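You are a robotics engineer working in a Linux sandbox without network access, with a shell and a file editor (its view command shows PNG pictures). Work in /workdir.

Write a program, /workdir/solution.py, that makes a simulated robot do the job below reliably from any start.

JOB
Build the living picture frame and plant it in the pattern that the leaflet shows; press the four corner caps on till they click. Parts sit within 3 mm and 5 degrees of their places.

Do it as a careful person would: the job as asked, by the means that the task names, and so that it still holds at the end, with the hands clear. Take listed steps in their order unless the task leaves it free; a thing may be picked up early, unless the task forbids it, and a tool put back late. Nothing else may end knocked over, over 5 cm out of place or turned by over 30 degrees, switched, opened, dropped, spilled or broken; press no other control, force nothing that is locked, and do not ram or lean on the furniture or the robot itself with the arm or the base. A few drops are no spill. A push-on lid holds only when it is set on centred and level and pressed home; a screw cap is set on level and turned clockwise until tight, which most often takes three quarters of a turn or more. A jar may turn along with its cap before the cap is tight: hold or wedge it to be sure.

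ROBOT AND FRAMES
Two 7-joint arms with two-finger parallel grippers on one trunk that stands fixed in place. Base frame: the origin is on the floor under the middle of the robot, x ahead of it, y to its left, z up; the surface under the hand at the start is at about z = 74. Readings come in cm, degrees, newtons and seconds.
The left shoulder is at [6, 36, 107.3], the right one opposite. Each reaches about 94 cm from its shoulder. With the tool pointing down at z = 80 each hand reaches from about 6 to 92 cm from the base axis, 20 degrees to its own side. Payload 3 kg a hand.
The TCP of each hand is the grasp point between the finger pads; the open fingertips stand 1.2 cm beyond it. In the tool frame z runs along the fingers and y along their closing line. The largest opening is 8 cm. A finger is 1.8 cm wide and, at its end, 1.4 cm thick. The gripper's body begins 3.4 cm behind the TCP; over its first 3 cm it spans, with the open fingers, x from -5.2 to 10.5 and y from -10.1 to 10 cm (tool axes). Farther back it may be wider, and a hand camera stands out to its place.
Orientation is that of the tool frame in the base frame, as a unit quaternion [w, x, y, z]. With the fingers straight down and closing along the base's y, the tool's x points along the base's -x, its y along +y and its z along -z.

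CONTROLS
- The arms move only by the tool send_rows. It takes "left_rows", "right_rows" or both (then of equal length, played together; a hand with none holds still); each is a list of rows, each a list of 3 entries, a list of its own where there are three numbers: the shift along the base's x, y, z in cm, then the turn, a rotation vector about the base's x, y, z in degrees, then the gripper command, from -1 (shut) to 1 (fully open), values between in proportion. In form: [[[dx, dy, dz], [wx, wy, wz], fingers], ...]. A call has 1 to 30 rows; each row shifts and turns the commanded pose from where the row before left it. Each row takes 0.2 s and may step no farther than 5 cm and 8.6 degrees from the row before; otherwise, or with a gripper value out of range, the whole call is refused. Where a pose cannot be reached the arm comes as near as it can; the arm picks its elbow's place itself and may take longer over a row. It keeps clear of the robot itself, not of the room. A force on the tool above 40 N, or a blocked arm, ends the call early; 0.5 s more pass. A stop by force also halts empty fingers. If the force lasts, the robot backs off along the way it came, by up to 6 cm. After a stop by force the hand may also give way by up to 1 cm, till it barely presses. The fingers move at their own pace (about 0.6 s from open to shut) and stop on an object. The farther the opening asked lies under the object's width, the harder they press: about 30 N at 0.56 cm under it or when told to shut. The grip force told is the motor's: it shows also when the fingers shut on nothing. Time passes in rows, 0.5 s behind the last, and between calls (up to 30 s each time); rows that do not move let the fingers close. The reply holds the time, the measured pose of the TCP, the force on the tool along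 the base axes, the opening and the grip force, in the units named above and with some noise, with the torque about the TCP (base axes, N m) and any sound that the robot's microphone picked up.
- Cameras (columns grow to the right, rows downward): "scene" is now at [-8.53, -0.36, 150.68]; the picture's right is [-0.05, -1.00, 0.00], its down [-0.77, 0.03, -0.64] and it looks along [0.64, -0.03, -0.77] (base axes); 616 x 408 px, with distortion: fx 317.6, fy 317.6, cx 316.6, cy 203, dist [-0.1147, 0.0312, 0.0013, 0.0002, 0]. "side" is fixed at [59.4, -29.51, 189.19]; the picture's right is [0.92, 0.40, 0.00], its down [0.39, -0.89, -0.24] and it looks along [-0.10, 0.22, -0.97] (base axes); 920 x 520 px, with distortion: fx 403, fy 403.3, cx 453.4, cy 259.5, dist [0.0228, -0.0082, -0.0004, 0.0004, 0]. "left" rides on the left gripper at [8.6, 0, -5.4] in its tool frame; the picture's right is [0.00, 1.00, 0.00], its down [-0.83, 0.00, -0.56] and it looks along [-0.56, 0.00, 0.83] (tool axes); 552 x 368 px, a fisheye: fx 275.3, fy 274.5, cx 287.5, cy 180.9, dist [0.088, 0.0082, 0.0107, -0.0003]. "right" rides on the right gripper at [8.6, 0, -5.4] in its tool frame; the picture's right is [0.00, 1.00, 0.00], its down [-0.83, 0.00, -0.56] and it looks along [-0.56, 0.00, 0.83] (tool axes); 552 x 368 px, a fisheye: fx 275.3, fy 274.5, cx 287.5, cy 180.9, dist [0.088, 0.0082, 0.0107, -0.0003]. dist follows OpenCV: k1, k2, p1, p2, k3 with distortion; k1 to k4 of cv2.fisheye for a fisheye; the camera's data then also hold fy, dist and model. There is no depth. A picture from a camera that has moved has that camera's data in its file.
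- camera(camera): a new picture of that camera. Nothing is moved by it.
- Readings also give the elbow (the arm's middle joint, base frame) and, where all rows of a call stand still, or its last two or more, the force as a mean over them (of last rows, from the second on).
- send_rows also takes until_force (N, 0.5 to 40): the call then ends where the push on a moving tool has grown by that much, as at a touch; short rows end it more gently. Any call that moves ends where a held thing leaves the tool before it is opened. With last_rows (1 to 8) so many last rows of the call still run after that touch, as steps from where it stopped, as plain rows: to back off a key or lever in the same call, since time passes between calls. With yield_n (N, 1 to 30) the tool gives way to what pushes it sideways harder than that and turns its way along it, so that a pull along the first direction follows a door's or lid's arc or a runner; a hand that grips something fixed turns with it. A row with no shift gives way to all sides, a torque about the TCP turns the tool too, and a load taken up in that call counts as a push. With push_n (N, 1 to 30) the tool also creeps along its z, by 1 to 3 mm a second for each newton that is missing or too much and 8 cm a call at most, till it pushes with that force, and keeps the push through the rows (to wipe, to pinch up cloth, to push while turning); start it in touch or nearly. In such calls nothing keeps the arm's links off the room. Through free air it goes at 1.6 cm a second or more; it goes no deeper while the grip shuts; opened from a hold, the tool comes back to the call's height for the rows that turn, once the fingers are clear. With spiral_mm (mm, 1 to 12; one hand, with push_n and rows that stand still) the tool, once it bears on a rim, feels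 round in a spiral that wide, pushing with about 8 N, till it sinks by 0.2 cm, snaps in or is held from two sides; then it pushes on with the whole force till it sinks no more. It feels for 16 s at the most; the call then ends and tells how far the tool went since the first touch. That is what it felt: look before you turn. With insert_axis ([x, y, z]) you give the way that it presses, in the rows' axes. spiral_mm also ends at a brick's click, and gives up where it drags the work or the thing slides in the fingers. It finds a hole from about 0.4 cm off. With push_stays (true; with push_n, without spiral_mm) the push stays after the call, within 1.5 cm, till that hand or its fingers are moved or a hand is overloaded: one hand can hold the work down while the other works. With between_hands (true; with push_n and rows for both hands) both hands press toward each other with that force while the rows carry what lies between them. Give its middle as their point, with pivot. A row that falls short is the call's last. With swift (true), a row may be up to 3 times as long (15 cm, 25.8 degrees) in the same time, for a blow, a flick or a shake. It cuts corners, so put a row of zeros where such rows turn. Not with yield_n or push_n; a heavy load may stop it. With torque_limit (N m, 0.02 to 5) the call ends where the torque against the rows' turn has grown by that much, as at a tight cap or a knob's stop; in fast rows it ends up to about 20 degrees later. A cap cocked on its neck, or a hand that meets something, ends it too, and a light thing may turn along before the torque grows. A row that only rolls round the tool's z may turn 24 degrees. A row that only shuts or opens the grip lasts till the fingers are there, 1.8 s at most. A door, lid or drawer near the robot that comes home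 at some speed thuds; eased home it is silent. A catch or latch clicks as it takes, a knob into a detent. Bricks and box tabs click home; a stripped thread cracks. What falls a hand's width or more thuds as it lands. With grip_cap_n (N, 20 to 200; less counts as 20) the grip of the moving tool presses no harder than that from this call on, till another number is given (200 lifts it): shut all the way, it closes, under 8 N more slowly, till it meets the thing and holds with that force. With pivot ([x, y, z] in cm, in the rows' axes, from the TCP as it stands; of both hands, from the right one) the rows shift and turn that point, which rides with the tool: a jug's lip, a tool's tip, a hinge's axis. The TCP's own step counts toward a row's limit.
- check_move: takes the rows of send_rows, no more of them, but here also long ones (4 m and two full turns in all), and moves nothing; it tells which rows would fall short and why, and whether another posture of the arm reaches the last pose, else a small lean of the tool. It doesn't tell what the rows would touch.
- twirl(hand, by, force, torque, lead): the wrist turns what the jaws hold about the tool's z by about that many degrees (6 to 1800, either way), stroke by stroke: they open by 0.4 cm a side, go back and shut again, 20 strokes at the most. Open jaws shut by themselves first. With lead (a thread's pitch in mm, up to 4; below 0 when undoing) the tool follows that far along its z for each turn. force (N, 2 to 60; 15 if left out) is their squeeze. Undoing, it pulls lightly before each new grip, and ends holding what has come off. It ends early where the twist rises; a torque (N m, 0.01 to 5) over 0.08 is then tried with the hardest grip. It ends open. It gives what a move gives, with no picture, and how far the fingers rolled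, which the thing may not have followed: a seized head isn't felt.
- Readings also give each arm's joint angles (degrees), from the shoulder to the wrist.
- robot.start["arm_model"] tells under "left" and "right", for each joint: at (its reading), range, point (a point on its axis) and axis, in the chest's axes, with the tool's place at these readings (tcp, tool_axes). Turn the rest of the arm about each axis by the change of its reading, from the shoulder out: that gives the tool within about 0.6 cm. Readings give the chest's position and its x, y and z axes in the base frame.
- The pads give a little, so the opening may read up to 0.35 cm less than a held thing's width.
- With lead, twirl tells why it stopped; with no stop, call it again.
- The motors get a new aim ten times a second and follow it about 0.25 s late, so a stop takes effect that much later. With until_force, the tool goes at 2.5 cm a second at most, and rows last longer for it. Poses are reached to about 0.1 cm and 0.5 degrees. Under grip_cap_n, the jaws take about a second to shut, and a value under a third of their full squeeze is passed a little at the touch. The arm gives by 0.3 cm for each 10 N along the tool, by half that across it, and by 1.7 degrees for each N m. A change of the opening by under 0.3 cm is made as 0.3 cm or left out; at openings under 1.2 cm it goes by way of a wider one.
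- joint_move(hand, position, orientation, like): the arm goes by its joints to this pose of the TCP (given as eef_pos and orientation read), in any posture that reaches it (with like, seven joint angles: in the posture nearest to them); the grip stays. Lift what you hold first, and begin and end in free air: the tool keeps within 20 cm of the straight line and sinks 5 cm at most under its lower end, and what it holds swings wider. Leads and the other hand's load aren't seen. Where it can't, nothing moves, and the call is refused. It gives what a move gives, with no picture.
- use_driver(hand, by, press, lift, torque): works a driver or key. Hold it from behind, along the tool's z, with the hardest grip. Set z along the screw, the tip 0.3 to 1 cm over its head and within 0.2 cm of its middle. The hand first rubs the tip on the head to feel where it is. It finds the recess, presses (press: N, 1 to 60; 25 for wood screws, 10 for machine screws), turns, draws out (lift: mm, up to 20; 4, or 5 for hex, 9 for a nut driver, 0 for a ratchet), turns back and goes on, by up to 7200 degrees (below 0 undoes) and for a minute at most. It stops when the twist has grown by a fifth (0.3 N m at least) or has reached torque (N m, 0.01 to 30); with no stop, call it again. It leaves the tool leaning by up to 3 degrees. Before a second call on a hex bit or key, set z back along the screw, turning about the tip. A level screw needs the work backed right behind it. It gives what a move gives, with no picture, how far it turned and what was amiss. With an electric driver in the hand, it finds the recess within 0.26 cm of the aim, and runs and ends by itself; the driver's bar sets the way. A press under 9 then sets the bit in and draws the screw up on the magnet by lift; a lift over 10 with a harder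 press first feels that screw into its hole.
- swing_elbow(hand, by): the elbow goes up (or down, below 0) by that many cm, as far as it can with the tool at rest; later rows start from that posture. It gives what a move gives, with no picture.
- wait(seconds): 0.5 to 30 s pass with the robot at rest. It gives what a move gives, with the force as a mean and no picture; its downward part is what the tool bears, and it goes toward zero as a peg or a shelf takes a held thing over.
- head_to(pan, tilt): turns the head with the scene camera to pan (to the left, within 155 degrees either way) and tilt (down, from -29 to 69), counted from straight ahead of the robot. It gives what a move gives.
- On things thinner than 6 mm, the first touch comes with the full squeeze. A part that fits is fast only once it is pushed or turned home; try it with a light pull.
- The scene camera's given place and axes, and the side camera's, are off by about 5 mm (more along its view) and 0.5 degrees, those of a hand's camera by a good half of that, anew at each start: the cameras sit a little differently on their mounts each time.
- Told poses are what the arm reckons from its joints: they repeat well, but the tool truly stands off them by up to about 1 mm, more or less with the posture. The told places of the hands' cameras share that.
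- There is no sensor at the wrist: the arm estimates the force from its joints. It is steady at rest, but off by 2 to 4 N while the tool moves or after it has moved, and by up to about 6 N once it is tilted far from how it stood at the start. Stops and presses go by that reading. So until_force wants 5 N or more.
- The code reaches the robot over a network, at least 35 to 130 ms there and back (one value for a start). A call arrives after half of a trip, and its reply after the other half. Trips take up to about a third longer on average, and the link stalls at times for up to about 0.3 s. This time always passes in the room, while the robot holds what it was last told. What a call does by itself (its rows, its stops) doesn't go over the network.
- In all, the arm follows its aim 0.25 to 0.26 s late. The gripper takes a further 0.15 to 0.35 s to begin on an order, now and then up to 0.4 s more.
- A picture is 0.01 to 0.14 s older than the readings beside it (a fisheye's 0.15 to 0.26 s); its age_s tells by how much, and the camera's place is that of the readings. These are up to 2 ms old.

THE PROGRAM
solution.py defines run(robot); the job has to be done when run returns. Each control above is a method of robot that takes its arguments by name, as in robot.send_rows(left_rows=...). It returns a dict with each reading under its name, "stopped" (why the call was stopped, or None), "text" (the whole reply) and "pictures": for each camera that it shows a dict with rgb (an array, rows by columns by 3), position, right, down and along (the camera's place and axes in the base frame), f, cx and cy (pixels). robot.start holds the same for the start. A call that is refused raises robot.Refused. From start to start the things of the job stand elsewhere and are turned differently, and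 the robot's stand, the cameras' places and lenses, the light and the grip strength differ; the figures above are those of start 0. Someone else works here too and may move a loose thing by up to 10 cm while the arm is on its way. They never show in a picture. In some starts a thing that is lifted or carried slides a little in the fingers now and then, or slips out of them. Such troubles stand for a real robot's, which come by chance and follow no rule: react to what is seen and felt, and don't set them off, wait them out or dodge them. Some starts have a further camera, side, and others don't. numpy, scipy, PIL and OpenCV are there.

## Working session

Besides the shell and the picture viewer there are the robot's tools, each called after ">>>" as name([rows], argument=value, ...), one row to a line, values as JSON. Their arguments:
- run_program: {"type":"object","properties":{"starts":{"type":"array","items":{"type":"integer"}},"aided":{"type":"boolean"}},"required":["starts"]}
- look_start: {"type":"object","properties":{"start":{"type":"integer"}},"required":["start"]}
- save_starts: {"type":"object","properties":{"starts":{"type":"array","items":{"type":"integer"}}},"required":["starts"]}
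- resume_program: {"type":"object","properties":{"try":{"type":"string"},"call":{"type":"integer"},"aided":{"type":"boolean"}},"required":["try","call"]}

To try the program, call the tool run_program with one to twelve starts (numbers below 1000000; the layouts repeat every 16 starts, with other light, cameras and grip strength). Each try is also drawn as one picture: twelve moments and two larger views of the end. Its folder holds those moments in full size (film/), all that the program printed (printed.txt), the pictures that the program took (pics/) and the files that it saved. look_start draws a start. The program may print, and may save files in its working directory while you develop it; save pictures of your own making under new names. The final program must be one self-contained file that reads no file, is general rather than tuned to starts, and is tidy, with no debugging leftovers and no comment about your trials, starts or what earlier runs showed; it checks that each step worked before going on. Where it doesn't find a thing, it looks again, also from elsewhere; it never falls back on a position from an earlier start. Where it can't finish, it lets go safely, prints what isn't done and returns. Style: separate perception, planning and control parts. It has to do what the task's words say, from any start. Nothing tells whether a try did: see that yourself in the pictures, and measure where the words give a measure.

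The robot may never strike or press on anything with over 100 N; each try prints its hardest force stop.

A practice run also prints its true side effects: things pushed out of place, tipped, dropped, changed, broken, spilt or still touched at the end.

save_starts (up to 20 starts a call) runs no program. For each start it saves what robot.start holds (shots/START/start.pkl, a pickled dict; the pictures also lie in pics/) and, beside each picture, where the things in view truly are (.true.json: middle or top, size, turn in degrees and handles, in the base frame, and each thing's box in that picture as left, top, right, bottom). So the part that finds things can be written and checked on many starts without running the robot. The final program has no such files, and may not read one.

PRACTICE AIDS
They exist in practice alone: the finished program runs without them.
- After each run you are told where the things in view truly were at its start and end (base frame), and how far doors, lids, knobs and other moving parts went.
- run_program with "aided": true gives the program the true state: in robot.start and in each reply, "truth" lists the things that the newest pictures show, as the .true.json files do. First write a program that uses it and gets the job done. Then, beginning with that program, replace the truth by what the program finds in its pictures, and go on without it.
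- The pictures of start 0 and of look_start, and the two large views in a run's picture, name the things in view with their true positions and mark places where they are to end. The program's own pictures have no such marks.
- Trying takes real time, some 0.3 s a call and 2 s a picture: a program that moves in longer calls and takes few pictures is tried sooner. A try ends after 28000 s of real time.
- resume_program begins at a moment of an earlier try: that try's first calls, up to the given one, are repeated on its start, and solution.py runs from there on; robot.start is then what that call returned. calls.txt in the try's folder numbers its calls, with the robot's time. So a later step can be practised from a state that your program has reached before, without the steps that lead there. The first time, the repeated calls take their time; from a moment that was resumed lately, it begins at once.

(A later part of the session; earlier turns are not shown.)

>>> run_program(starts=[81,82,83,84,85,86,87,88], aided=true)

```text
start 81: the program ran to its end; ended at 1754 s after 1100 calls; force stops 0; side effects: none; picture: runs/036_start81/film.png
truly, at the start (base frame, cm): long frame side middle [54.0, -12.5, 76.9], turned 176.0 degrees; short frame side middle [61.5, -25.0, 76.9], turned 0.0 degrees; long frame side middle [55.0, -19.5, 76.9], turned 0.0 degrees; short frame side middle [74.0, -28.7, 76.9], turned 97.0 degrees; long divider middle [41.5, 5.5, 76.8], turned -90.0 degrees; short divider middle [44.5, -26.0, 76.6], turned 0.0 degrees; short divider middle [44.5, -30.5, 76.6], turned 0.0 degrees; short divider middle [44.5, -35.0, 76.6], turned 0.0 degrees; purple echeveria plug middle [51.4, 48.2, 77.8], turned -35.0 degrees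; blue echeveria plug middle [39.0, 45.7, 77.8], turned 28.0 degrees; golden sedum plug middle [61.1, 37.4, 77.9], turned 141.0 degrees; houseleek plug middle [46.5, 27.4, 77.8], turned -90.0 degrees; houseleek plug middle [75.0, 36.7, 77.8], turned 94.0 degrees; golden sedum plug middle [67.3, 28.5, 77.9], turned 45.0 degrees; blue echeveria plug middle [72.5, 49.6, 77.8], turned -8.0 degrees; purple echeveria plug middle [59.5, 23.9, 77.8], turned 14.0 degrees
truly, at the end (base frame, cm): long frame side middle [50.6, 5.6, 78.1], turned -90.0 degrees; short frame side middle [57.0, 17.9, 78.1], turned 0.0 degrees; long frame side middle [63.6, 5.7, 78.1], turned 90.0 degrees; short frame side middle [57.1, -6.7, 78.1], turned 0.0 degrees; long divider middle [57.2, 5.6, 77.6], turned -90.0 degrees; short divider middle [57.2, -0.2, 77.8], turned 1.0 degrees; short divider middle [57.1, 11.4, 77.8], turned 0.0 degrees; short divider middle [57.2, 5.6, 77.8], turned -1.0 degrees; purple echeveria plug middle [59.9, 14.3, 79.0], turned -90.0 degrees; blue echeveria plug middle [60.0, 8.5, 79.0], turned -90.0 degrees; golden sedum plug middle [54.2, 8.5, 79.1], turned 90.0 degrees; houseleek plug middle [54.1, 2.6, 80.5], turned -102.0 degrees; houseleek plug middle [60.1, -3.0, 79.0], turned 90.0 degrees; golden sedum plug middle [60.1, 2.8, 79.1], turned 0.0 degrees; blue echeveria plug middle [43.2, -15.4, 77.8], turned -149.0 degrees; purple echeveria plug middle [54.3, -3.1, 79.0], turned 1.0 degrees
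Stopped, because no way was found to put in the green plug at x -2.9, y 8.7 of the board. Not in place: green

start 82: the program ran to its end; ended at 1321 s after 848 calls; force stops 0; side effects: none; picture: runs/036_start82/film.png
truly, at the start (base frame, cm): long frame side middle [60.0, -14.0, 76.9], turned 0.0 degrees; short frame side middle [81.1, -36.3, 76.9], turned -72.0 degrees; long frame side middle [60.0, -19.5, 76.9], turned 0.0 degrees; short frame side middle [66.5, -30.2, 76.9], turned 0.0 degrees; long divider middle [46.5, 5.5, 76.8], turned -90.0 degrees; short divider middle [49.5, -26.0, 76.6], turned 0.0 degrees; short divider middle [49.5, -30.5, 76.6], turned 0.0 degrees; short divider middle [49.5, -35.0, 76.6], turned 0.0 degrees; purple echeveria plug middle [67.4, 24.2, 77.8], turned 130.0 degrees; blue echeveria plug middle [48.1, 48.5, 77.8], turned -90.0 degrees; golden sedum plug middle [68.6, 32.5, 77.9], turned 17.0 degrees; houseleek plug middle [69.4, 52.6, 77.3], turned -4.0 degrees; houseleek plug middle [68.5, 44.7, 77.8], turned -19.0 degrees; golden sedum plug middle [58.0, 46.9, 77.9], turned 126.0 degrees; blue echeveria plug middle [77.8, 38.4, 77.8], turned -16.0 degrees; purple echeveria plug middle [78.7, 48.6, 77.8], turned -41.0 degrees
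truly, at the end (base frame, cm): long frame side middle [55.5, 5.5, 78.1], turned 90.0 degrees; short frame side middle [61.9, -6.8, 78.1], turned 0.0 degrees; long frame side middle [68.4, 5.5, 78.1], turned 90.0 degrees; short frame side middle [62.0, 17.7, 78.1], turned 0.0 degrees; long divider middle [61.9, 5.5, 77.6], turned -90.0 degrees; short divider middle [61.8, -0.3, 77.8], turned 0.0 degrees; short divider middle [61.9, 5.6, 77.8], turned -2.0 degrees; short divider middle [61.9, 11.4, 77.8], turned 1.0 degrees; purple echeveria plug middle [59.0, -3.2, 79.0], turned 179.0 degrees; blue echeveria plug middle [59.1, 2.7, 79.0], turned 89.0 degrees; golden sedum plug middle [64.8, 2.6, 79.1], turned -91.0 degrees; houseleek plug middle [59.1, 14.2, 79.0], turned 90.0 degrees; houseleek plug middle [64.8, -3.3, 79.0], turned -90.0 degrees; golden sedum plug middle [59.0, 8.4, 79.1], turned -2.0 degrees; blue echeveria plug middle [65.0, 8.7, 79.0], turned -90.0 degrees; purple echeveria plug middle [65.0, 14.2, 79.0], turned -90.0 degrees
The frame is built and planted.

start 83: the program ran to its end; ended at 1468 s after 935 calls; force stops 0; side effects: none; picture: runs/036_start83/film.png
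truly, at the start (base frame, cm): long frame side middle [53.7, -17.2, 76.9], turned 6.0 degrees; short frame side middle [64.4, -32.0, 76.9], turned 171.0 degrees; long frame side middle [55.0, -24.5, 76.9], turned 0.0 degrees; short frame side middle [76.5, -47.4, 75.0], turned -178.0 degrees; long divider middle [41.5, 0.5, 76.8], turned -90.0 degrees; short divider middle [44.5, -31.0, 76.6], turned 0.0 degrees; short divider middle [44.5, -35.5, 76.6], turned 0.0 degrees; short divider middle [44.5, -40.0, 76.6], turned 0.0 degrees; purple echeveria plug middle [68.6, 43.0, 77.8], turned 173.0 degrees; blue echeveria plug middle [48.9, 42.6, 77.8], turned -99.0 degrees; golden sedum plug middle [62.1, 30.7, 77.9], turned 57.0 degrees; houseleek plug middle [39.5, 41.8, 77.8], turned 44.0 degrees; houseleek plug middle [72.8, 30.7, 77.8], turned 152.0 degrees; golden sedum plug middle [46.5, 31.2, 77.9], turned -90.0 degrees; blue echeveria plug middle [65.9, 19.2, 77.8], turned -156.0 degrees; purple echeveria plug middle [58.7, 47.8, 77.4], turned -109.0 degrees
truly, at the end (base frame, cm): long frame side middle [50.7, 1.0, 78.1], turned 91.0 degrees; short frame side middle [57.0, 13.2, 78.1], turned -180.0 degrees; long frame side middle [63.5, 1.0, 78.1], turned 90.0 degrees; short frame side middle [57.2, -11.3, 78.1], turned 0.0 degrees; long divider middle [57.1, 1.0, 77.6], turned -90.0 degrees; short divider middle [57.1, 6.8, 77.8], turned 1.0 degrees; short divider middle [57.2, -4.8, 77.8], turned 0.0 degrees; short divider middle [57.1, 1.0, 77.8], turned -1.0 degrees; purple echeveria plug middle [60.0, 9.6, 79.0], turned -179.0 degrees; blue echeveria plug middle [60.1, 3.9, 79.0], turned -179.0 degrees; golden sedum plug middle [54.3, 3.8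, 79.1], turned 0.0 degrees; houseleek plug middle [54.1, 9.6, 79.0], turned 0.0 degrees; houseleek plug middle [60.0, -7.8, 79.0], turned 90.0 degrees; golden sedum plug middle [60.2, -2.0, 79.1], turned -180.0 degrees; blue echeveria plug middle [54.3, -1.8, 79.0], turned 0.0 degrees; purple echeveria plug middle [54.4, -7.8, 79.0], turned -179.0 degrees
The frame is built and planted.

start 84: the program ran to its end; ended at 1605 s after 1000 calls; force stops 0; side effects: none; picture: runs/036_start84/film.png
truly, at the start (base frame, cm): long frame side middle [55.0, -14.0, 76.9], turned 0.0 degrees; short frame side middle [61.3, -27.2, 76.9], turned -21.0 degrees; long frame side middle [55.0, -19.5, 76.9], turned 0.0 degrees; short frame side middle [61.1, -39.4, 76.9], turned 3.0 degrees; long divider middle [41.5, 5.5, 76.8], turned -90.0 degrees; short divider middle [44.5, -26.0, 76.6], turned 0.0 degrees; short divider middle [44.5, -30.5, 76.6], turned 0.0 degrees; short divider middle [44.5, -35.0, 76.6], turned 0.0 degrees; purple echeveria plug middle [59.4, 27.6, 77.8], turned 109.0 degrees; blue echeveria plug middle [73.4, 33.7, 77.8], turned 155.0 degrees; golden sedum plug middle [65.5, 36.2, 77.9], turned -90.0 degrees; houseleek plug middle [54.5, 52.3, 77.4], turned -151.0 degrees; houseleek plug middle [57.5, 43.6, 77.8], turned -58.0 degrees; golden sedum plug middle [66.0, 25.6, 77.9], turned 180.0 degrees; blue echeveria plug middle [56.0, 36.2, 77.8], turned -90.0 degrees; purple echeveria plug middle [72.9, 48.2, 77.8], turned 107.0 degrees
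truly, at the end (base frame, cm): long frame side middle [50.1, 6.0, 78.1], turned 89.0 degrees; short frame side middle [56.4, -6.4, 78.1], turned -1.0 degrees; long frame side middle [63.0, 5.7, 78.1], turned 89.0 degrees; short frame side middle [56.8, 18.1, 78.1], turned -1.0 degrees; long divider middle [56.6, 5.8, 77.6], turned -91.0 degrees; short divider middle [56.4, 0.0, 77.8], turned -1.0 degrees; short divider middle [56.6, 11.6, 77.8], turned -4.0 degrees; short divider middle [56.5, 5.8, 77.8], turned -1.0 degrees; purple echeveria plug middle [53.5, -2.8, 79.0], turned 89.0 degrees; blue echeveria plug middle [59.6, 8.6, 79.0], turned 86.0 degrees; golden sedum plug middle [59.4, 2.9, 79.1], turned 179.0 degrees; houseleek plug middle [53.9, 14.6, 79.0], turned 89.0 degrees; houseleek plug middle [59.4, -3.0, 79.0], turned 179.0 degrees; golden sedum plug middle [53.9, 8.8, 79.1], turned 90.0 degrees; blue echeveria plug middle [53.7, 3.0, 79.0], turned 179.0 degrees; purple echeveria plug middle [59.8, 14.3, 79.0], turned 89.0 degrees
The frame is built and planted.

start 85: the program ran to its end; ended at 682 s after 367 calls; force stops 0; side effects: none; picture: runs/036_start85/film.png
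truly, at the start (base frame, cm): long frame side middle [60.0, -14.0, 76.9], turned 0.0 degrees; short frame side middle [66.5, -25.0, 76.9], turned 0.0 degrees; long frame side middle [60.0, -19.5, 76.9], turned 0.0 degrees; short frame side middle [66.5, -30.2, 76.9], turned 0.0 degrees; long divider middle [46.5, 5.5, 76.8], turned -90.0 degrees; short divider middle [49.5, -26.0, 76.6], turned 0.0 degrees; short divider middle [49.5, -30.5, 76.6], turned 0.0 degrees; short divider middle [49.5, -35.0, 76.6], turned 0.0 degrees; purple echeveria plug middle [68.8, 26.7, 77.8], turned -98.0 degrees; blue echeveria plug middle [45.4, 51.9, 77.5], turned 142.0 degrees; golden sedum plug middle [57.1, 52.6, 77.5], turned -57.0 degrees; houseleek plug middle [61.7, 29.1, 77.8], turned 3.0 degrees; houseleek plug middle [79.5, 35.7, 77.8], turned 67.0 degrees; golden sedum plug middle [67.1, 43.7, 77.9], turned 17.0 degrees; blue echeveria plug middle [69.8, 52.2, 77.5], turned -110.0 degrees; purple echeveria plug middle [64.2, 36.2, 77.8], turned -3.0 degrees
truly, at the end (base frame, cm): long frame side middle [52.7, 4.2, 75.9], turned 90.0 degrees; short frame side middle [66.5, -25.0, 76.9], turned 0.0 degrees; long frame side middle [68.7, 5.5, 78.1], turned 90.0 degrees; short frame side middle [66.5, -30.2, 76.9], turned 0.0 degrees; long divider middle [46.5, 5.5, 76.8], turned -90.0 degrees; short divider middle [49.5, -26.0, 76.6], turned 0.0 degrees; short divider middle [49.5, -30.5, 76.6], turned 0.0 degrees; short divider middle [49.5, -35.0, 76.6], turned 0.0 degrees; purple echeveria plug middle [68.8, 26.7, 77.8], turned -98.0 degrees; blue echeveria plug middle [45.4, 51.9, 77.5], turned 142.0 degrees; golden sedum plug middle [57.1, 52.6, 77.5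], turned -57.0 degrees; houseleek plug middle [61.7, 29.1, 77.8], turned 3.0 degrees; houseleek plug middle [79.5, 35.7, 77.8], turned 67.0 degrees; golden sedum plug middle [67.1, 43.7, 77.9], turned 17.0 degrees; blue echeveria plug middle [69.8, 52.2, 77.5], turned -110.0 degrees; purple echeveria plug middle [64.2, 36.2, 77.8], turned -3.0 degrees
Stopped, because no way was found to put in the long side at x -6.5, y 0.0 of the board. Not in place: long si

start 86: the program ran to its end; ended at 1280 s after 820 calls; force stops 0; side effects: none; picture: runs/036_start86/film.png
truly, at the start (base frame, cm): long frame side middle [65.0, -14.0, 76.9], turned 0.0 degrees; short frame side middle [71.5, -25.0, 76.9], turned 0.0 degrees; long frame side middle [65.0, -19.5, 76.9], turned 0.0 degrees; short frame side middle [85.8, -25.4, 76.9], turned 103.0 degrees; long divider middle [51.5, 5.5, 76.8], turned -90.0 degrees; short divider middle [54.5, -26.0, 76.6], turned 0.0 degrees; short divider middle [54.5, -30.5, 76.6], turned 0.0 degrees; short divider middle [54.5, -35.0, 76.6], turned 0.0 degrees; purple echeveria plug middle [74.3, 23.5, 77.8], turned -117.0 degrees; blue echeveria plug middle [50.7, 49.4, 77.8], turned -30.0 degrees; golden sedum plug middle [73.0, 33.9, 77.9], turned -126.0 degrees; houseleek plug middle [56.5, 27.4, 77.8], turned -90.0 degrees; houseleek plug middle [63.7, 47.2, 77.8], turned -172.0 degrees; golden sedum plug middle [83.1, 44.3, 77.9], turned -18.0 degrees; blue echeveria plug middle [84.3, 31.7, 77.8], turned 42.0 degrees; purple echeveria plug middle [72.5, 44.7, 77.8], turned 93.0 degrees
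truly, at the end (base frame, cm): long frame side middle [60.7, 5.4, 78.1], turned 90.0 degrees; short frame side middle [67.1, 17.7, 78.1], turned 0.0 degrees; long frame side middle [73.6, 5.4, 78.1], turned 90.0 degrees; short frame side middle [67.1, -6.9, 78.1], turned 0.0 degrees; long divider middle [67.1, 5.4, 77.6], turned -90.0 degrees; short divider middle [67.1, 11.2, 77.8], turned 0.0 degrees; short divider middle [67.1, 5.4, 77.8], turned 0.0 degrees; short divider middle [67.1, -0.4, 77.8], turned 0.0 degrees; purple echeveria plug middle [64.3, -3.3, 79.0], turned -180.0 degrees; blue echeveria plug middle [64.3, 2.6, 79.0], turned -180.0 degrees; golden sedum plug middle [70.0, 2.5, 79.1], turned 1.0 degrees; houseleek plug middle [64.3, 14.1, 79.0], turned -90.0 degrees; houseleek plug middle [70.0, -3.3, 79.0], turned 89.0 degrees; golden sedum plug middle [64.3, 8.3, 79.1], turned 0.0 degrees; blue echeveria plug middle [70.0, 8.2, 79.0], turned 1.0 degrees; purple echeveria plug middle [70.0, 14.0, 79.0], turned 90.0 degrees
The frame is built and planted.

start 87: the program ran to its end; ended at 1375 s after 848 calls; force stops 0; side effects: none; picture: runs/036_start87/film.png
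truly, at the start (base frame, cm): long frame side middle [65.0, -29.0, 76.9], turned 0.0 degrees; short frame side middle [71.5, -40.0, 76.9], turned 0.0 degrees; long frame side middle [65.0, -34.5, 76.9], turned 0.0 degrees; short frame side middle [71.5, -45.2, 76.9], turned 0.0 degrees; long divider middle [51.5, -9.5, 76.8], turned -90.0 degrees; short divider middle [54.5, -41.0, 76.6], turned 0.0 degrees; short divider middle [54.5, -45.5, 76.6], turned 0.0 degrees; short divider middle [54.5, -50.0, 76.6], turned 0.0 degrees; purple echeveria plug middle [78.0, 34.0, 77.8], turned -4.0 degrees; blue echeveria plug middle [50.4, 31.7, 77.8], turned -173.0 degrees; golden sedum plug middle [82.1, 24.8, 77.9], turned 81.0 degrees; houseleek plug middle [67.5, 10.3, 77.8], turned 102.0 degrees; houseleek plug middle [69.9, 29.9, 77.8], turned -5.0 degrees; golden sedum plug middle [56.5, 21.2, 77.9], turned -90.0 degrees; blue echeveria plug middle [59.1, 33.2, 77.8], turned -142.0 degrees; purple echeveria plug middle [75.8, 11.2, 77.8], turned 47.0 degrees
truly, at the end (base frame, cm): long frame side middle [60.4, -9.1, 78.1], turned 89.0 degrees; short frame side middle [67.1, 2.9, 78.1], turned -1.0 degrees; long frame side middle [73.3, -9.4, 78.1], turned 89.0 degrees; short frame side middle [66.5, -21.6, 78.1], turned -1.0 degrees; long divider middle [66.9, -9.3, 77.6], turned -91.0 degrees; short divider middle [66.9, -9.3, 77.8], turned -1.0 degrees; short divider middle [67.0, -3.6, 77.8], turned -1.0 degrees; short divider middle [66.7, -15.1, 77.8], turned -1.0 degrees; purple echeveria plug middle [70.0, -0.8, 79.0], turned 179.0 degrees; blue echeveria plug middle [63.8, -12.2, 79.0], turned 89.0 degrees; golden sedum plug middle [64.1, -6.2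, 79.1], turned 89.0 degrees; houseleek plug middle [64.1, -0.5, 79.0], turned -91.0 degrees; houseleek plug middle [69.5, -18.2, 79.0], turned -91.0 degrees; golden sedum plug middle [69.7, -12.4, 79.1], turned 179.0 degrees; blue echeveria plug middle [69.9, -6.6, 79.0], turned 89.0 degrees; purple echeveria plug middle [63.7, -17.9, 79.0], turned 89.0 degrees
The frame is built and planted.

start 88: the program ran to its end; ended at 1766 s after 1126 calls; force stops 0; side effects: none; picture: runs/036_start88/film.png
truly, at the start (base frame, cm): long frame side middle [60.0, -19.0, 76.9], turned 0.0 degrees; short frame side middle [79.9, -32.3, 76.9], turned -107.0 degrees; long frame side middle [60.0, -24.5, 76.9], turned 0.0 degrees; short frame side middle [66.5, -35.2, 76.9], turned 0.0 degrees; long divider middle [46.5, 0.5, 76.8], turned -90.0 degrees; short divider middle [49.5, -31.0, 76.6], turned 0.0 degrees; short divider middle [49.5, -35.5, 76.6], turned 0.0 degrees; short divider middle [49.5, -40.0, 76.6], turned 0.0 degrees; purple echeveria plug middle [44.8, 45.3, 77.8], turned -52.0 degrees; blue echeveria plug middle [53.7, 42.4, 77.8], turned 34.0 degrees; golden sedum plug middle [72.3, 28.2, 77.9], turned -76.0 degrees; houseleek plug middle [64.3, 22.1, 77.8], turned -157.0 degrees; houseleek plug middle [65.8, 28.9, 77.8], turned -87.0 degrees; golden sedum plug middle [51.5, 31.2, 77.9], turned -90.0 degrees; blue echeveria plug middle [79.4, 32.2, 77.8], turned -153.0 degrees; purple echeveria plug middle [72.6, 41.0, 77.8], turned 156.0 degrees
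truly, at the end (base frame, cm): long frame side middle [55.6, 0.5, 78.1], turned 90.0 degrees; short frame side middle [62.1, -11.8, 78.1], turned -180.0 degrees; long frame side middle [68.5, 0.5, 78.1], turned 90.0 degrees; short frame side middle [62.0, 12.7, 78.1], turned 0.0 degrees; long divider middle [62.2, 0.5, 77.6], turned -90.0 degrees; short divider middle [62.2, -5.3, 77.8], turned 0.0 degrees; short divider middle [62.2, 6.3, 77.8], turned 0.0 degrees; short divider middle [62.2, 0.5, 77.8], turned 0.0 degrees; purple echeveria plug middle [65.1, 9.1, 79.0], turned -90.0 degrees; blue echeveria plug middle [65.1, 3.4, 79.0], turned -90.0 degrees; golden sedum plug middle [59.2, 3.4, 79.1], turned -179.0 degrees; houseleek plug middle [65.1, -8.2, 79.0], turned -180.0 degrees; houseleek plug middle [59.1, 9.1, 79.0], turned -90.0 degrees; golden sedum plug middle [65.1, -2.4, 79.1], turned 180.0 degrees; blue echeveria plug middle [59.2, -2.5, 79.0], turned -90.0 degrees; purple echeveria plug middle [59.2, -8.2, 79.0], turned 90.0 degrees
The frame is built and planted.
```

```bash
cd /workdir; cut -c1-200 runs/036_start85/trace.txt | sed -n '8,70p'
```

```text
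[78 p21 110s] mat [-21.12  34.62 -44.88  44.88]
[78 p21 110s] search 16.2s dropped [] new ['long side [60.1, -14.0, 76.9] t0', 'long side [60.1, -19.5, 76.9] t0', 'long divider [46.5, 5.5, 76.8] t0', 'short side [66.5, -30.2, 76.9] t0', 'short side
[78 p21 110s] search 8.2s dropped [] new ['blue plug [45.4, 51.5, 76.3] t16', 'green plug [79.5, 35.7, 76.5] t0', 'gold plug [57.1, 52.2, 76.2] t13', 'purple plug [68.8, 26.7, 76.5] t0', 'gold plug [6
[78 p21 110s] PLAN 2.3s long side [60.1, -19.5, 76.9] t0 -> long side at x 6.5, y 0.0 of the board r c1.1 o3.3 k0 g[4.9, -0.0, 0.9] yaw -0>90 tilt 0>0
[81 p22 141s]   track True [ 0.01  0.03 -0.    0.01 -0.01 -0.07] sup 0.98
[86 p22 149s]   hold 1.98
[91 p23 157s]   held [-0.    0.    0.   -0.03  0.34  0.1 ] sup 0.91
[94 p24 160s]   held [ 0.    0.    0.   -0.03 -0.13 -0.02] sup 0.90
[94 p24 160s]   board [-0.01 -0.01  0.02] 0.97 [0. 0. 0.]
[98 p24 164s]   lined [-0.04  0.02] [0.14 0.12 0.19]
[99 p24 166s]   rise 4.11 [0.02 0.01] F [-0.2  0.8 -1.4]
[101 p25 167s]   held [ 0.   -0.   -0.01 -0.01 -0.14  0.04] sup 0.91
[103 p25 172s]   rise 0.02 [0.28 0.04] F [-0.2  2.   0.1]
[109 p26 178s]   board [ 0.21 -0.01  0.4 ] 0.93 [-0.01 -0.01  0.02]
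[109 p26 178s]   examine True 1 [-0.02  0.   -0.  ] [0.02 0.27]
[109 p26 178s] PLAN 1.0s long side [60.1, -14.0, 76.9] t0 -> long side at x -6.5, y 0.0 of the board r c1.1 o4.2 k0 g[-7.7, 0.0, 0.9] yaw -0>90 tilt 0>0
[112 p27 184s]   track True [-0.04 -0.04 -0.01  0.03 -0.05 -0.06] sup 0.97
[117 p27 192s]   hold 1.98
[122 p28 200s]   held [-0.01  0.   -0.01 -0.09 -0.22  0.1 ] sup 0.89
[123 p28 202s] Mishap: the long side slipped out of the fingers.
[139 p32 225s]   board [ 0. -0. -0.] 0.87 [ 0.2  -0.01  0.42]
[139 p32 225s]   among 3.0s [ 0.03  0.01 -0.1 ]
[139 p32 225s]   examine True 4 [-0.06  0.01  0.02] [0.06 0.43]
[139 p32 225s]   examine False 4 [-0.01 -0.01 -0.03] [0.03 0.96]
[139 p32 225s] search 1.9s dropped [] new ['long side [52.7, 4.2, 75.9] t90'] missing [] MB 279
[139 p32 225s] PLAN 10.3s None
[152 p36 257s]   board [-0.  0.  0.] 0.86 [ 0.23 -0.    0.32]
[152 p36 257s]   among 2.8s [-0.    0.01  0.  ]
[152 p36 257s]   examine False 4 [ 0.1   0.02 -0.01] [0.1  0.12]
[152 p36 257s] search 1.7s dropped [] new ['long side [52.7, 4.2, 75.9] t90'] missing [] MB 279
[165 p40 278s]   board [ 0. -0. -0.] 0.95 [0.23 0.01 0.32]
[165 p40 278s]   among 2.7s [-0.03 -0.01 -0.02]
[165 p40 278s]   examine True 4 [-0.06  0.02  0.03] [0.06 0.34]
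[165 p40 278s] search 0.8s dropped [] new [] missing [] MB 279
[165 p40 278s] PLAN 9.3s None
[178 p44 307s]   board [ 0. -0.  0.] 0.85 [ 0.2  -0.01  0.31]
[178 p44 307s]   among 2.9s [0.01 0.   0.03]
[178 p44 307s]   examine False 4 [ 0.1   0.03 -0.01] [0.11 0.14]
[178 p44 307s] search 1.7s dropped [] new ['long side [52.7, 4.2, 75.9] t90'] missing [] MB 279
[187 p46 322s]   elbow left 24.0 24.0
[191 p47 327s]   elbow left 28.4 28.4
[194 p48 331s]   board [ 0. -0.  0.] 0.94 [ 0.21 -0.    0.34]
[194 p48 331s]   among 2.9s [-0.01  0.   -0.04]
[194 p48 331s]   examine True 4 [-0.05  0.01  0.02] [0.06 0.3 ]
[194 p48 331s] search 0.8s dropped [] new [] missing [] MB 279
[194 p48 331s] PLAN 10.1s None
[208 p52 363s]   board [-0.  0.  0.] 0.87 [0.2 0.  0.3]
[208 p52 363s]   among 3.3s [ 0.02 -0.01  0.07]
[208 p52 363s]   examine False 4 [ 0.07  0.04 -0.01] [0.08 0.35]
[208 p52 363s] search 1.8s dropped [] new ['long side [52.7, 4.2, 75.9] t90'] missing [] MB 279
[215 p54 378s]   elbow left 37.5 28.9
[221 p56 386s]   board [ 0. -0.  0.] 0.95 [ 0.23 -0.01  0.36]
[221 p56 386s]   among 3.0s [-0.04  0.01 -0.03]
[221 p56 386s]   examine True 4 [-0.05  0.01  0.02] [0.06 0.32]
[221 p56 386s] search 1.0s dropped [] new [] missing [] MB 279
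[221 p56 386s] PLAN 10.7s None
[229 p58 412s]   elbow left 26.0 26.0
[233 p59 416s]   elbow left 24.4 24.4
[236 p60 421s]   board [-0. -0.  0.] 0.88 [ 0.19 -0.    0.33]
[236 p60 421s]   among 3.3s [ 0.02 -0.01  0.01]
[236 p60 421s]   examine False 4 [ 0.07  0.01 -0.01] [0.07 0.27]
[236 p60 421s] search 1.8s dropped [] new ['long side [52.7, 4.2, 75.9] t90'] missing [] MB 279
[240 p61 431s]   elbow left 26.4 16.0
```

View /workdir/runs/036_start85/film.png

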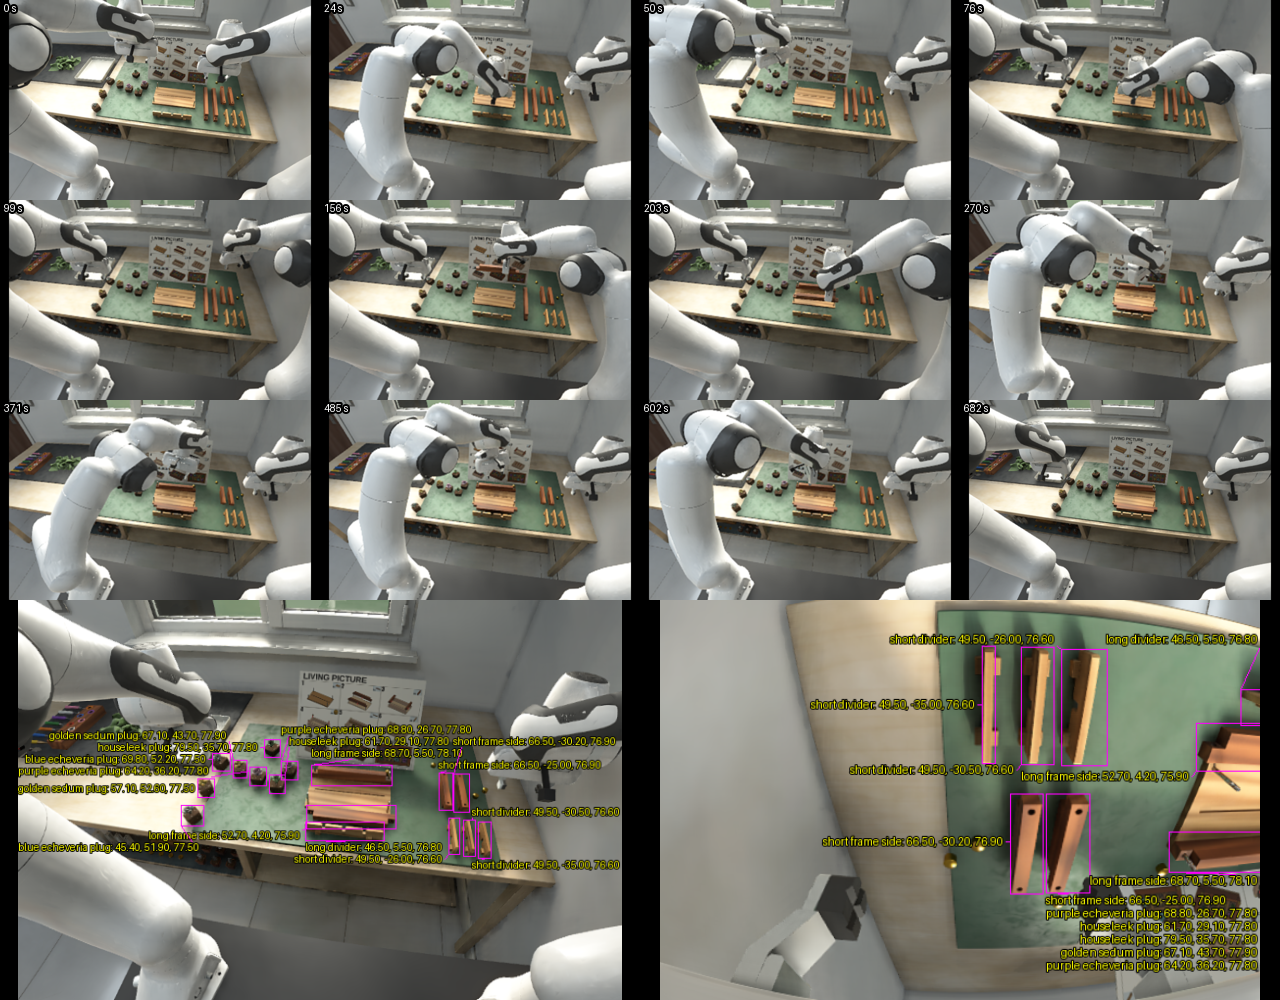

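```bash
cd /workdir; grep -n "INJECT\|Mishap\|PLAN\|search\|Stopped" runs/036_start81/trace.txt | cut -c1-210 | sed -n '16,80p'; for s in 82 83 84 86 87 88; do echo $s; grep "INJECT\|Mishap\|w3\|PRESS" runs/036_start$s/trace.txt | grep -v "on purpose" | cut -c1-130; done; python3 dev/judge.py 036
```

```text
116:[388 p62 581s] PLAN 1.2s short divider [44.5, -30.5, 76.6] t0 -> short divider at x 0.0, y 5.8 of the board r c0.5 o3.0 k0 g[-2.1, 0.0, 0.9] yaw 0>1 tilt 0>0
126:[416 p66 622s] PLAN 0.4s short divider [44.5, -26.0, 76.7] t0 -> short divider at x 0.0, y -5.8 of the board r c0.5 o3.0 k0 g[-2.1, 0.0, 0.9] yaw 0>1 tilt 0>0
136:[444 p70 661s] PLAN 0.2s purple plug [51.4, 48.2, 76.4] t0 -> purple plug at x 2.9, y 8.7 of the board l c0.8 o6.7 k0 g[-0.0, -0.0, 1.8] yaw 56>1 tilt 0>0
146:[472 p75 700s] PLAN 0.2s blue plug [72.5, 49.6, 76.4] t0 -> blue plug at x 2.9, y 2.9 of the board l c0.9 o6.7 k0 g[-0.0, 0.0, 1.8] yaw -8>-89 tilt 0>0
149:[488 p77 725s] INJECT plug blue [4.33 7.53 9.85]
150:[488 p77 725s] Mishap: dropped on purpose.
154:[503 p81 745s] search 4.8s dropped [] new ['blue plug [71.4, 12.5, 78.5] t131'] missing [] MB 280
155:[503 p81 745s] PLAN 0.1s blue plug [39.0, 45.7, 76.4] t0 -> blue plug at x 2.9, y 2.9 of the board l c1.2 o6.7 k0 g[0.3, 0.0, 1.8] yaw 27>-89 tilt 10>10
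165:[530 p86 793s] PLAN 0.2s gold plug [67.3, 28.5, 76.4] t0 -> gold plug at x 2.9, y -2.9 of the board l c0.9 o6.7 k0 g[0.0, 0.0, 1.8] yaw -45>-90 tilt 0>0
175:[559 p91 830s] PLAN 0.3s green plug [46.4, 27.4, 76.4] t0 -> green plug at x 2.9, y -8.7 of the board l c0.8 o6.7 k0 g[-0.0, -0.0, 1.8] yaw -1>-90 tilt 0>0
178:[575 p93 854s] INJECT plug green [ 0.52 -3.35  9.86]
179:[575 p93 854s] Mishap: dropped on purpose.
183:[590 p97 872s] search 4.7s dropped [] new ['green plug [55.4, 2.7, 80.1] t75'] missing [] MB 280
184:[590 p97 872s] PLAN 3.0s green plug [75.0, 36.7, 76.4] t0 -> green plug at x 2.9, y -8.7 of the board l c1.2 o6.7 k0 g[0.0, 0.0, 1.8] yaw -86>-90 tilt 0>0
194:[619 p102 927s] PLAN 3.1s gold plug [61.1, 37.4, 76.4] t0 -> gold plug at x -2.9, y 2.9 of the board l c2.3 o6.7 k0 g[0.0, 0.0, 1.8] yaw -39>-90 tilt 0>0
204:[646 p107 965s] PLAN 3.4s purple plug [59.5, 23.9, 76.4] t0 -> purple plug at x -2.9, y -8.7 of the board l c2.5 o6.7 k0 g[-0.0, 0.0, 1.8] yaw -76>-90 tilt 0>0
214:[674 p112 1004s] PLAN 11.7s blue plug [71.4, 12.5, 78.5] t131 -> None l c4.2 o6.7 k0 g[-1.0, 0.0, -0.9] yaw -13>-140 tilt 21>40
220:[708 p118 1068s] search 4.2s dropped [] new ['blue plug [43.1, 6.6, 77.0] t85'] missing [] MB 426
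221:[708 p118 1068s] PLAN 5.5s blue plug [43.1, 6.6, 77.0] t85 -> None l c8.0 o6.7 k0 g[0.0, 1.3, 0.2] yaw -141>-135 tilt 5>50
227:[741 p124 1130s] search 3.5s dropped [] new ['blue plug [42.3, 5.9, 76.4] t0'] missing [] MB 426
228:[741 p124 1130s] PLAN 3.8s blue plug [42.3, 5.9, 76.4] t0 -> blue plug at x -2.9, y -2.9 of the board l c3.2 o6.7 k0 g[0.3, -0.0, 1.8] yaw -46>0 tilt 10>10
233:[758 p126 1163s] INJECT plug blue [-6.68 -1.94  9.93]
234:[758 p126 1163s] Mishap: dropped on purpose.
240:[774 p130 1182s] search 5.5s dropped [] new ['blue plug [46.6, -0.5, 77.0] t86'] missing [] MB 426
241:[774 p130 1182s] PLAN 6.1s blue plug [46.6, -0.5, 77.0] t86 -> None r c7.4 o6.7 k0 g[0.0, 1.5, 1.7] yaw 141>0 tilt 46>20
250:[809 p136 1259s] search 4.3s dropped [] new ['blue plug [42.5, 4.6, 76.4] t0'] missing [] MB 426
251:[809 p136 1259s] PLAN 4.1s blue plug [42.5, 4.6, 76.4] t0 -> blue plug at x -2.9, y -2.9 of the board l c2.5 o6.7 k0 g[0.0, 0.0, 1.8] yaw 1>0 tilt 0>0
258:[827 p139 1296s] Mishap: something is in the way of the blue plug at x -2.9, y -2.9 of the board.
265:[851 p144 1328s] search 4.6s dropped [] new ['blue plug [43.0, 4.7, 76.4] t0'] missing [] MB 426
271:[868 p148 1359s] search 0.4s dropped [] new [] missing [] MB 426
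272:[868 p148 1359s] PLAN 4.0s blue plug [43.0, 4.7, 76.4] t0 -> blue plug at x -2.9, y -2.9 of the board l c2.4 o6.7 k0 g[0.0, 0.0, 1.8] yaw -45>0 tilt 0>0
278:[884 p151 1389s] Mishap: something is in the way of the blue plug at x -2.9, y -2.9 of the board.
285:[907 p156 1418s] search 4.2s dropped [] new ['blue plug [43.1, 4.6, 76.4] t0'] missing [] MB 426
290:[921 p160 1444s] search 0.4s dropped [] new [] missing [] MB 426
291:[921 p160 1444s] PLAN 3.9s blue plug [43.1, 4.6, 76.4] t0 -> blue plug at x -2.9, y -2.9 of the board l c3.1 o6.7 k0 g[0.3, -0.0, 1.8] yaw -43>0 tilt 10>10
297:[937 p163 1474s] Mishap: something is in the way of the blue plug at x -2.9, y -2.9 of the board.
301:[960 p168 1509s] search 4.4s dropped [] new ['blue plug [43.2, -9.3, 76.4] t0'] missing [] MB 426
304:[973 p172 1533s] search 0.4s dropped [] new [] missing [] MB 426
305:[973 p172 1533s] PLAN 4.3s blue plug [43.2, -9.3, 76.4] t0 -> blue plug at x -2.9, y -2.9 of the board r c2.4 o6.7 k0 g[0.0, -0.0, 1.8] yaw 45>0 tilt 0>0
311:[990 p175 1569s] Mishap: something is in the way of the blue plug at x -2.9, y -2.9 of the board.
315:[1009 p179 1595s] search 2.5s dropped [] new ['blue plug [61.6, 0.2, 86.3] t136'] missing [] MB 426
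319:[1023 p183 1617s] search 3.6s dropped ['blue plug [61.6, 0.2, 86.3] t136'] new ['blue plug [43.0, -15.4, 76.4] t0'] missing [] MB 426
320:[1023 p183 1617s] PLAN 3.7s blue plug [43.0, -15.4, 76.4] t0 -> blue plug at x -2.9, y -2.9 of the board r c2.4 o6.7 k0 g[0.0, -0.0, 1.8] yaw 32>0 tilt 0>0
326:[1040 p186 1654s] Mishap: something is in the way of the blue plug at x -2.9, y -2.9 of the board.
330:[1058 p190 1679s] search 2.1s dropped [] new ['blue plug [61.4, 0.2, 86.3] t140'] missing [] MB 426
334:[1071 p194 1700s] search 3.5s dropped ['blue plug [61.4, 0.2, 86.3] t140'] new ['blue plug [43.1, -15.5, 76.4] t0'] missing [] MB 426
335:[1071 p194 1700s] PLAN 3.8s blue plug [43.1, -15.5, 76.4] t0 -> blue plug at x -2.9, y -2.9 of the board r c2.4 o6.7 k0 g[-0.0, 0.0, 1.8] yaw 30>0 tilt 0>0
341:[1088 p197 1737s] Mishap: something is in the way of the blue plug at x -2.9, y -2.9 of the board.
342:[1088 p197 1737s] Stopped, because no way was found to put in the green plug at x -2.9, y 8.7 of the board. Not in place: green plug at x -2.9, y 8.7 of the board; blue plug at x -2.9, y -2.9 of the board.
82
[241 p44 383s] Mishap: the fingers did not close on the cap.
[492 p77 756s] INJECT plug blue [-1.33 12.96  9.87]
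[523 p83 808s] INJECT plug blue [3.33 3.86 9.85]
[613 p100 949s] Mishap: the green plug at x -2.9, y 8.7 of the board may hang askew and has to be taken anew.
[654 p107 1014s] INJECT plug green [-4.13  6.04  9.85]
83
[491 p74 762s] INJECT plug blue [2.3  4.8  9.86]
[509 p79 798s] Mishap: the plug lies otherwise than planned for.
[527 p81 828s] INJECT plug blue [4.55 7.32 9.84]
[557 p88 883s] Mishap: something is in the way of the blue plug at x 2.9, y 2.9 of the board.
[782 p129 1225s] INJECT plug blue [-3.99 -1.27  9.85]
[880 p147 1388s] Mishap: the purple plug at x -2.9, y -8.7 of the board may hang askew and has to be taken anew.
84
[239 p44 382s] Mishap: the cap slipped out of the fingers.
[565 p90 925s] INJECT plug purple [3.31 9.71 9.85]
[613 p101 1004s] Mishap: the blue plug at x 2.9, y 2.9 of the board does not sit in its place.
[677 p117 1110s] INJECT plug gold [4.25 5.05 9.86]
[705 p122 1159s] INJECT plug gold [ 4.55  4.87 10.93]
[740 p129 1217s] Mishap: the gold plug at x 2.9, y -2.9 of the board may hang askew and has to be taken anew.
[839 p146 1363s] Mishap: the green plug at x -2.9, y 8.7 of the board may hang askew and has to be taken anew.
[899 p158 1453s] Mishap: the green plug at x -2.9, y 8.7 of the board does not sit in its place.
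86
[286 p48 456s] Mishap: the cap lies otherwise than planned for.
[474 p73 742s] INJECT plug blue [-1.77 12.76  9.88]
[532 p84 831s] INJECT plug gold [4.04 9.86 9.86]
[595 p96 944s] INJECT plug gold [-0.97 -2.    9.86]
87
[214 p42 342s] Mishap: the fingers did not close on the cap.
[458 p72 726s] INJECT plug purple [ 3.48 11.57  9.89]
[607 p99 977s] INJECT plug green [ 2.24 -1.87  9.86]
[673 p111 1096s] INJECT plug green [ 2.88 -8.74 10.21]
88
[459 p72 720s] INJECT plug blue [2.43 4.75 9.84]
[589 p101 936s] Mishap: the gold plug at x 2.9, y -2.9 of the board may hang askew and has to be taken anew.
[631 p109 1000s] Mishap: the gold plug at x 2.9, y -2.9 of the board may hang askew and has to be taken anew.
[729 p126 1138s] INJECT plug green [-1.88 11.51  9.85]
[786 p137 1227s] INJECT plug gold [-2.08  4.31  9.87]
[935 p171 1452s] Mishap: the blue plug at x -2.9, y -2.9 of the board does not go in.
036_start81 not done
036_start82 1321s long frame 0.09 0.0 0 0|short frame 0.09 0.0 0 0|long div 0.02 0.0 0 0|short div 0.12 0.0 2 0|plug 0.37 0.1 2 0
036_start83 1468s long frame 0.08 0.0 1 0|short frame 0.07 0.0 0 0|long div 0.03 0.0 0 0|short div 0.06 0.0 1 0|plug 0.19 0.1 1 0
036_start84 1604s long frame 0.08 0.0 0 0|short frame 0.07 0.0 0 0|long div 0.06 0.0 0 1|short div 0.07 0.0 3 0|plug 0.27 0.1 3 0
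036_start85 not done
036_start86 1280s long frame 0.08 0.0 0 0|short frame 0.10 0.0 0 0|long div 0.02 0.0 0 0|short div 0.02 0.0 0 0|plug 0.13 0.1 1 0
036_start87 1374s long frame 0.10 0.0 0 0|short frame 0.09 0.0 0 0|long div 0.05 0.0 0 2|short div 0.07 0.0 0 0|plug 0.17 0.1 0 0
036_start88 1766s long frame 0.13 0.0 0 0|short frame 0.09 0.0 0 0|long div 0.09 0.0 0 4|short div 0.10 0.0 0 0|plug 0.13 0.1 1 0
48 plugs mean [ 0.04 -0.01] sd [0.07 0.09] largest [0.14 0.15 0.17 0.17 0.19 0.2  0.27 0.37]
```

```bash
cd /workdir; cat dev/judge.py; cat dev/pe2.py | head -40; du -sh runs; df -h /workdir | tail -1
```

```text
# usage: judge.py prefix... ; misfit of every part against the frame's own pose (aided runs: last truth; others: results/*.txt)
import sys,re,os; sys.path.insert(0,'/workdir/dev')
import pickle, glob, numpy as np
np.set_printoptions(precision=2, suppress=True, linewidth=200)
def log(run):
    f=open(run+'/log.pkl','rb'); L=[]
    while True:
        try: L.append(pickle.load(f))
        except EOFError: return L
SP={'long frame':([(6.4,0),(-6.4,0)],78.1,(1,.5)),'short frame':([(0,12.2),(0,-12.2)],78.1,(.7,1)),'long div':([(0,0)],77.6,(1,.3)),'short div':([(0,0),(0,5.8),(0,-5.8)],77.8,(.7,.5)),'plug':([(x,y) for x in (2.9,-2.9) for y in (8.7,2.9,-2.9,-8.7)],79.03,(0,0))}
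def misfits(T):
    c=np.mean([t['centre'] for t in T if 'frame side' in t['name']],0)[:2]; rows=[]
    for n,(spots,z,w) in SP.items():
        for t in T:
            if n in t['name']:
                p=np.array(t['centre'][:2])-c; s=min(np.array(spots),key=lambda s:np.linalg.norm(p-s)); rows.append((n,t,s,p-s,np.array(w),z))
    J=lambda s:np.array([[1,0,-s[1]],[0,1,s[0]]])
    x=np.linalg.lstsq(np.concatenate([J(s)*w[:,None] for n,t,s,d,w,z in rows]),np.concatenate([d*w for n,t,s,d,w,z in rows]),rcond=None)[0]
    return [(n,t,s,d-J(s)@x,t['centre'][2]-z,abs((t['yaw']-np.degrees(x[2])+45)%90-45)) for n,t,s,d,w,z in rows]
if __name__=='__main__':
  P=[]
  for run in sorted(sum((glob.glob(f'/workdir/runs/{a}*') for a in sys.argv[1:]),[])):
    L=log(run); T=L[-1][2].get('truth')
    if not T or 'built and planted' not in open(run+'/trace.txt').read(): print(run[14:],'not done'); continue
    M=misfits(T['things'] if isinstance(T,dict) else T); P+=[m[3] for m in M if m[0]=='plug']
    print(run[14:],'%.0fs'%(L[-2][2].get('time',0)),'|'.join(f"{n} "+'%.2f %.1f %.0f %.0f'%tuple(np.abs([(np.linalg.norm(m[3]),m[4],m[5],m[1].get('tilt',0)) for m in M if m[0]==n]).max(0)) for n in SP))
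  P=np.array(P); print(len(P),'plugs mean',P.mean(0),'sd',P.std(0),'largest',np.sort(np.linalg.norm(P,axis=1))[-8:])
import sys,re; sys.path.insert(0,'/workdir/dev')
from judge import *
rows=[]
for run in sorted(sum((glob.glob(f'/workdir/runs/{a}*') for a in sys.argv[1:]),[])):
    if not os.path.exists(run+'/log.pkl'): continue
    L=log(run); T=L[-1][2].get('truth'); tr=open(run+'/trace.txt').read()
    if not T or 'built and planted' not in tr: continue
    M=misfits(T['things'] if isinstance(T,dict) else T)
    for blk in tr.split('PLAN')[1:]:
        m=re.match(r'.*plug \[.*?t(\d+) -> \w+ plug at x (\S+), y (\S+) of the board (\w) .*g\[(.*?)\] yaw (\S+)>(\S+) tilt (\d+)>(\d+)',blk)
        if not m or 'examine True' not in blk: continue
        s=np.array([float(m[2]),float(m[3])]); mm=min([k for k in M if k[0]=='plug'],key=lambda k:np.linalg.norm(k[2]-s))
        g=np.array(eval(m[5])); held=re.findall(r'held \[(.*?)\]',blk)[-1]
        rows.append((np.linalg.norm(mm[3]),run[14:],s,mm[3],int(m[1]),m[4],np.linalg.norm(g[:2]),g[2],m[7],int(m[9]),np.array(held.split(),float)))
rows.sort(key=lambda r:-r[0])
for r in rows[:25]: print('%.2f'%r[0],*r[1:6],'off %.1f z %.1f'%r[6:8],'yaw',r[8],'tilt',r[9],r[10])
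e=np.array([r[0] for r in rows]); t=np.array([r[9] for r in rows]); o=np.array([r[6] for r in rows])
for lo,hi in ((0,5),(5,15),(15,25),(25,50)): k=(t>=lo)&(t<hi); print('tilt',lo,hi,k.sum(),np.sqrt((e[k]**2).mean()).round(3),e[k].max().round(2))
for lo,hi in ((0,.2),(.2,.5),(.5,.8),(.8,2)): k=(o>=lo)&(o<hi); print('off',lo,hi,k.sum(),np.sqrt((e[k]**2).mean()).round(3),e[k].max().round(2))
print('in tool axes (ahead, left)')
A=np.array([[np.cos(np.radians(float(r[8])))*r[3][0]+np.sin(np.radians(float(r[8])))*r[3][1],-np.sin(np.radians(float(r[8])))*r[3][0]+np.cos(np.radians(float(r[8])))*r[3][1]] for r in rows])
y=np.abs([float(r[8]) for r in rows])>45
for name,kk in (('yaw0',~y),('yaw90',y)):
  for lo,hi in ((0,5),(5,15),(15,25),(25,50)):
    k=(t>=lo)&(t<hi)&kk
    if k.any(): print(name,'tilt',lo,hi,k.sum(),'mean',A[k].mean(0),'sd',A[k].std(0))
5.0G	runs
/dev/vda        252G  7.0G   75G   9% /
```

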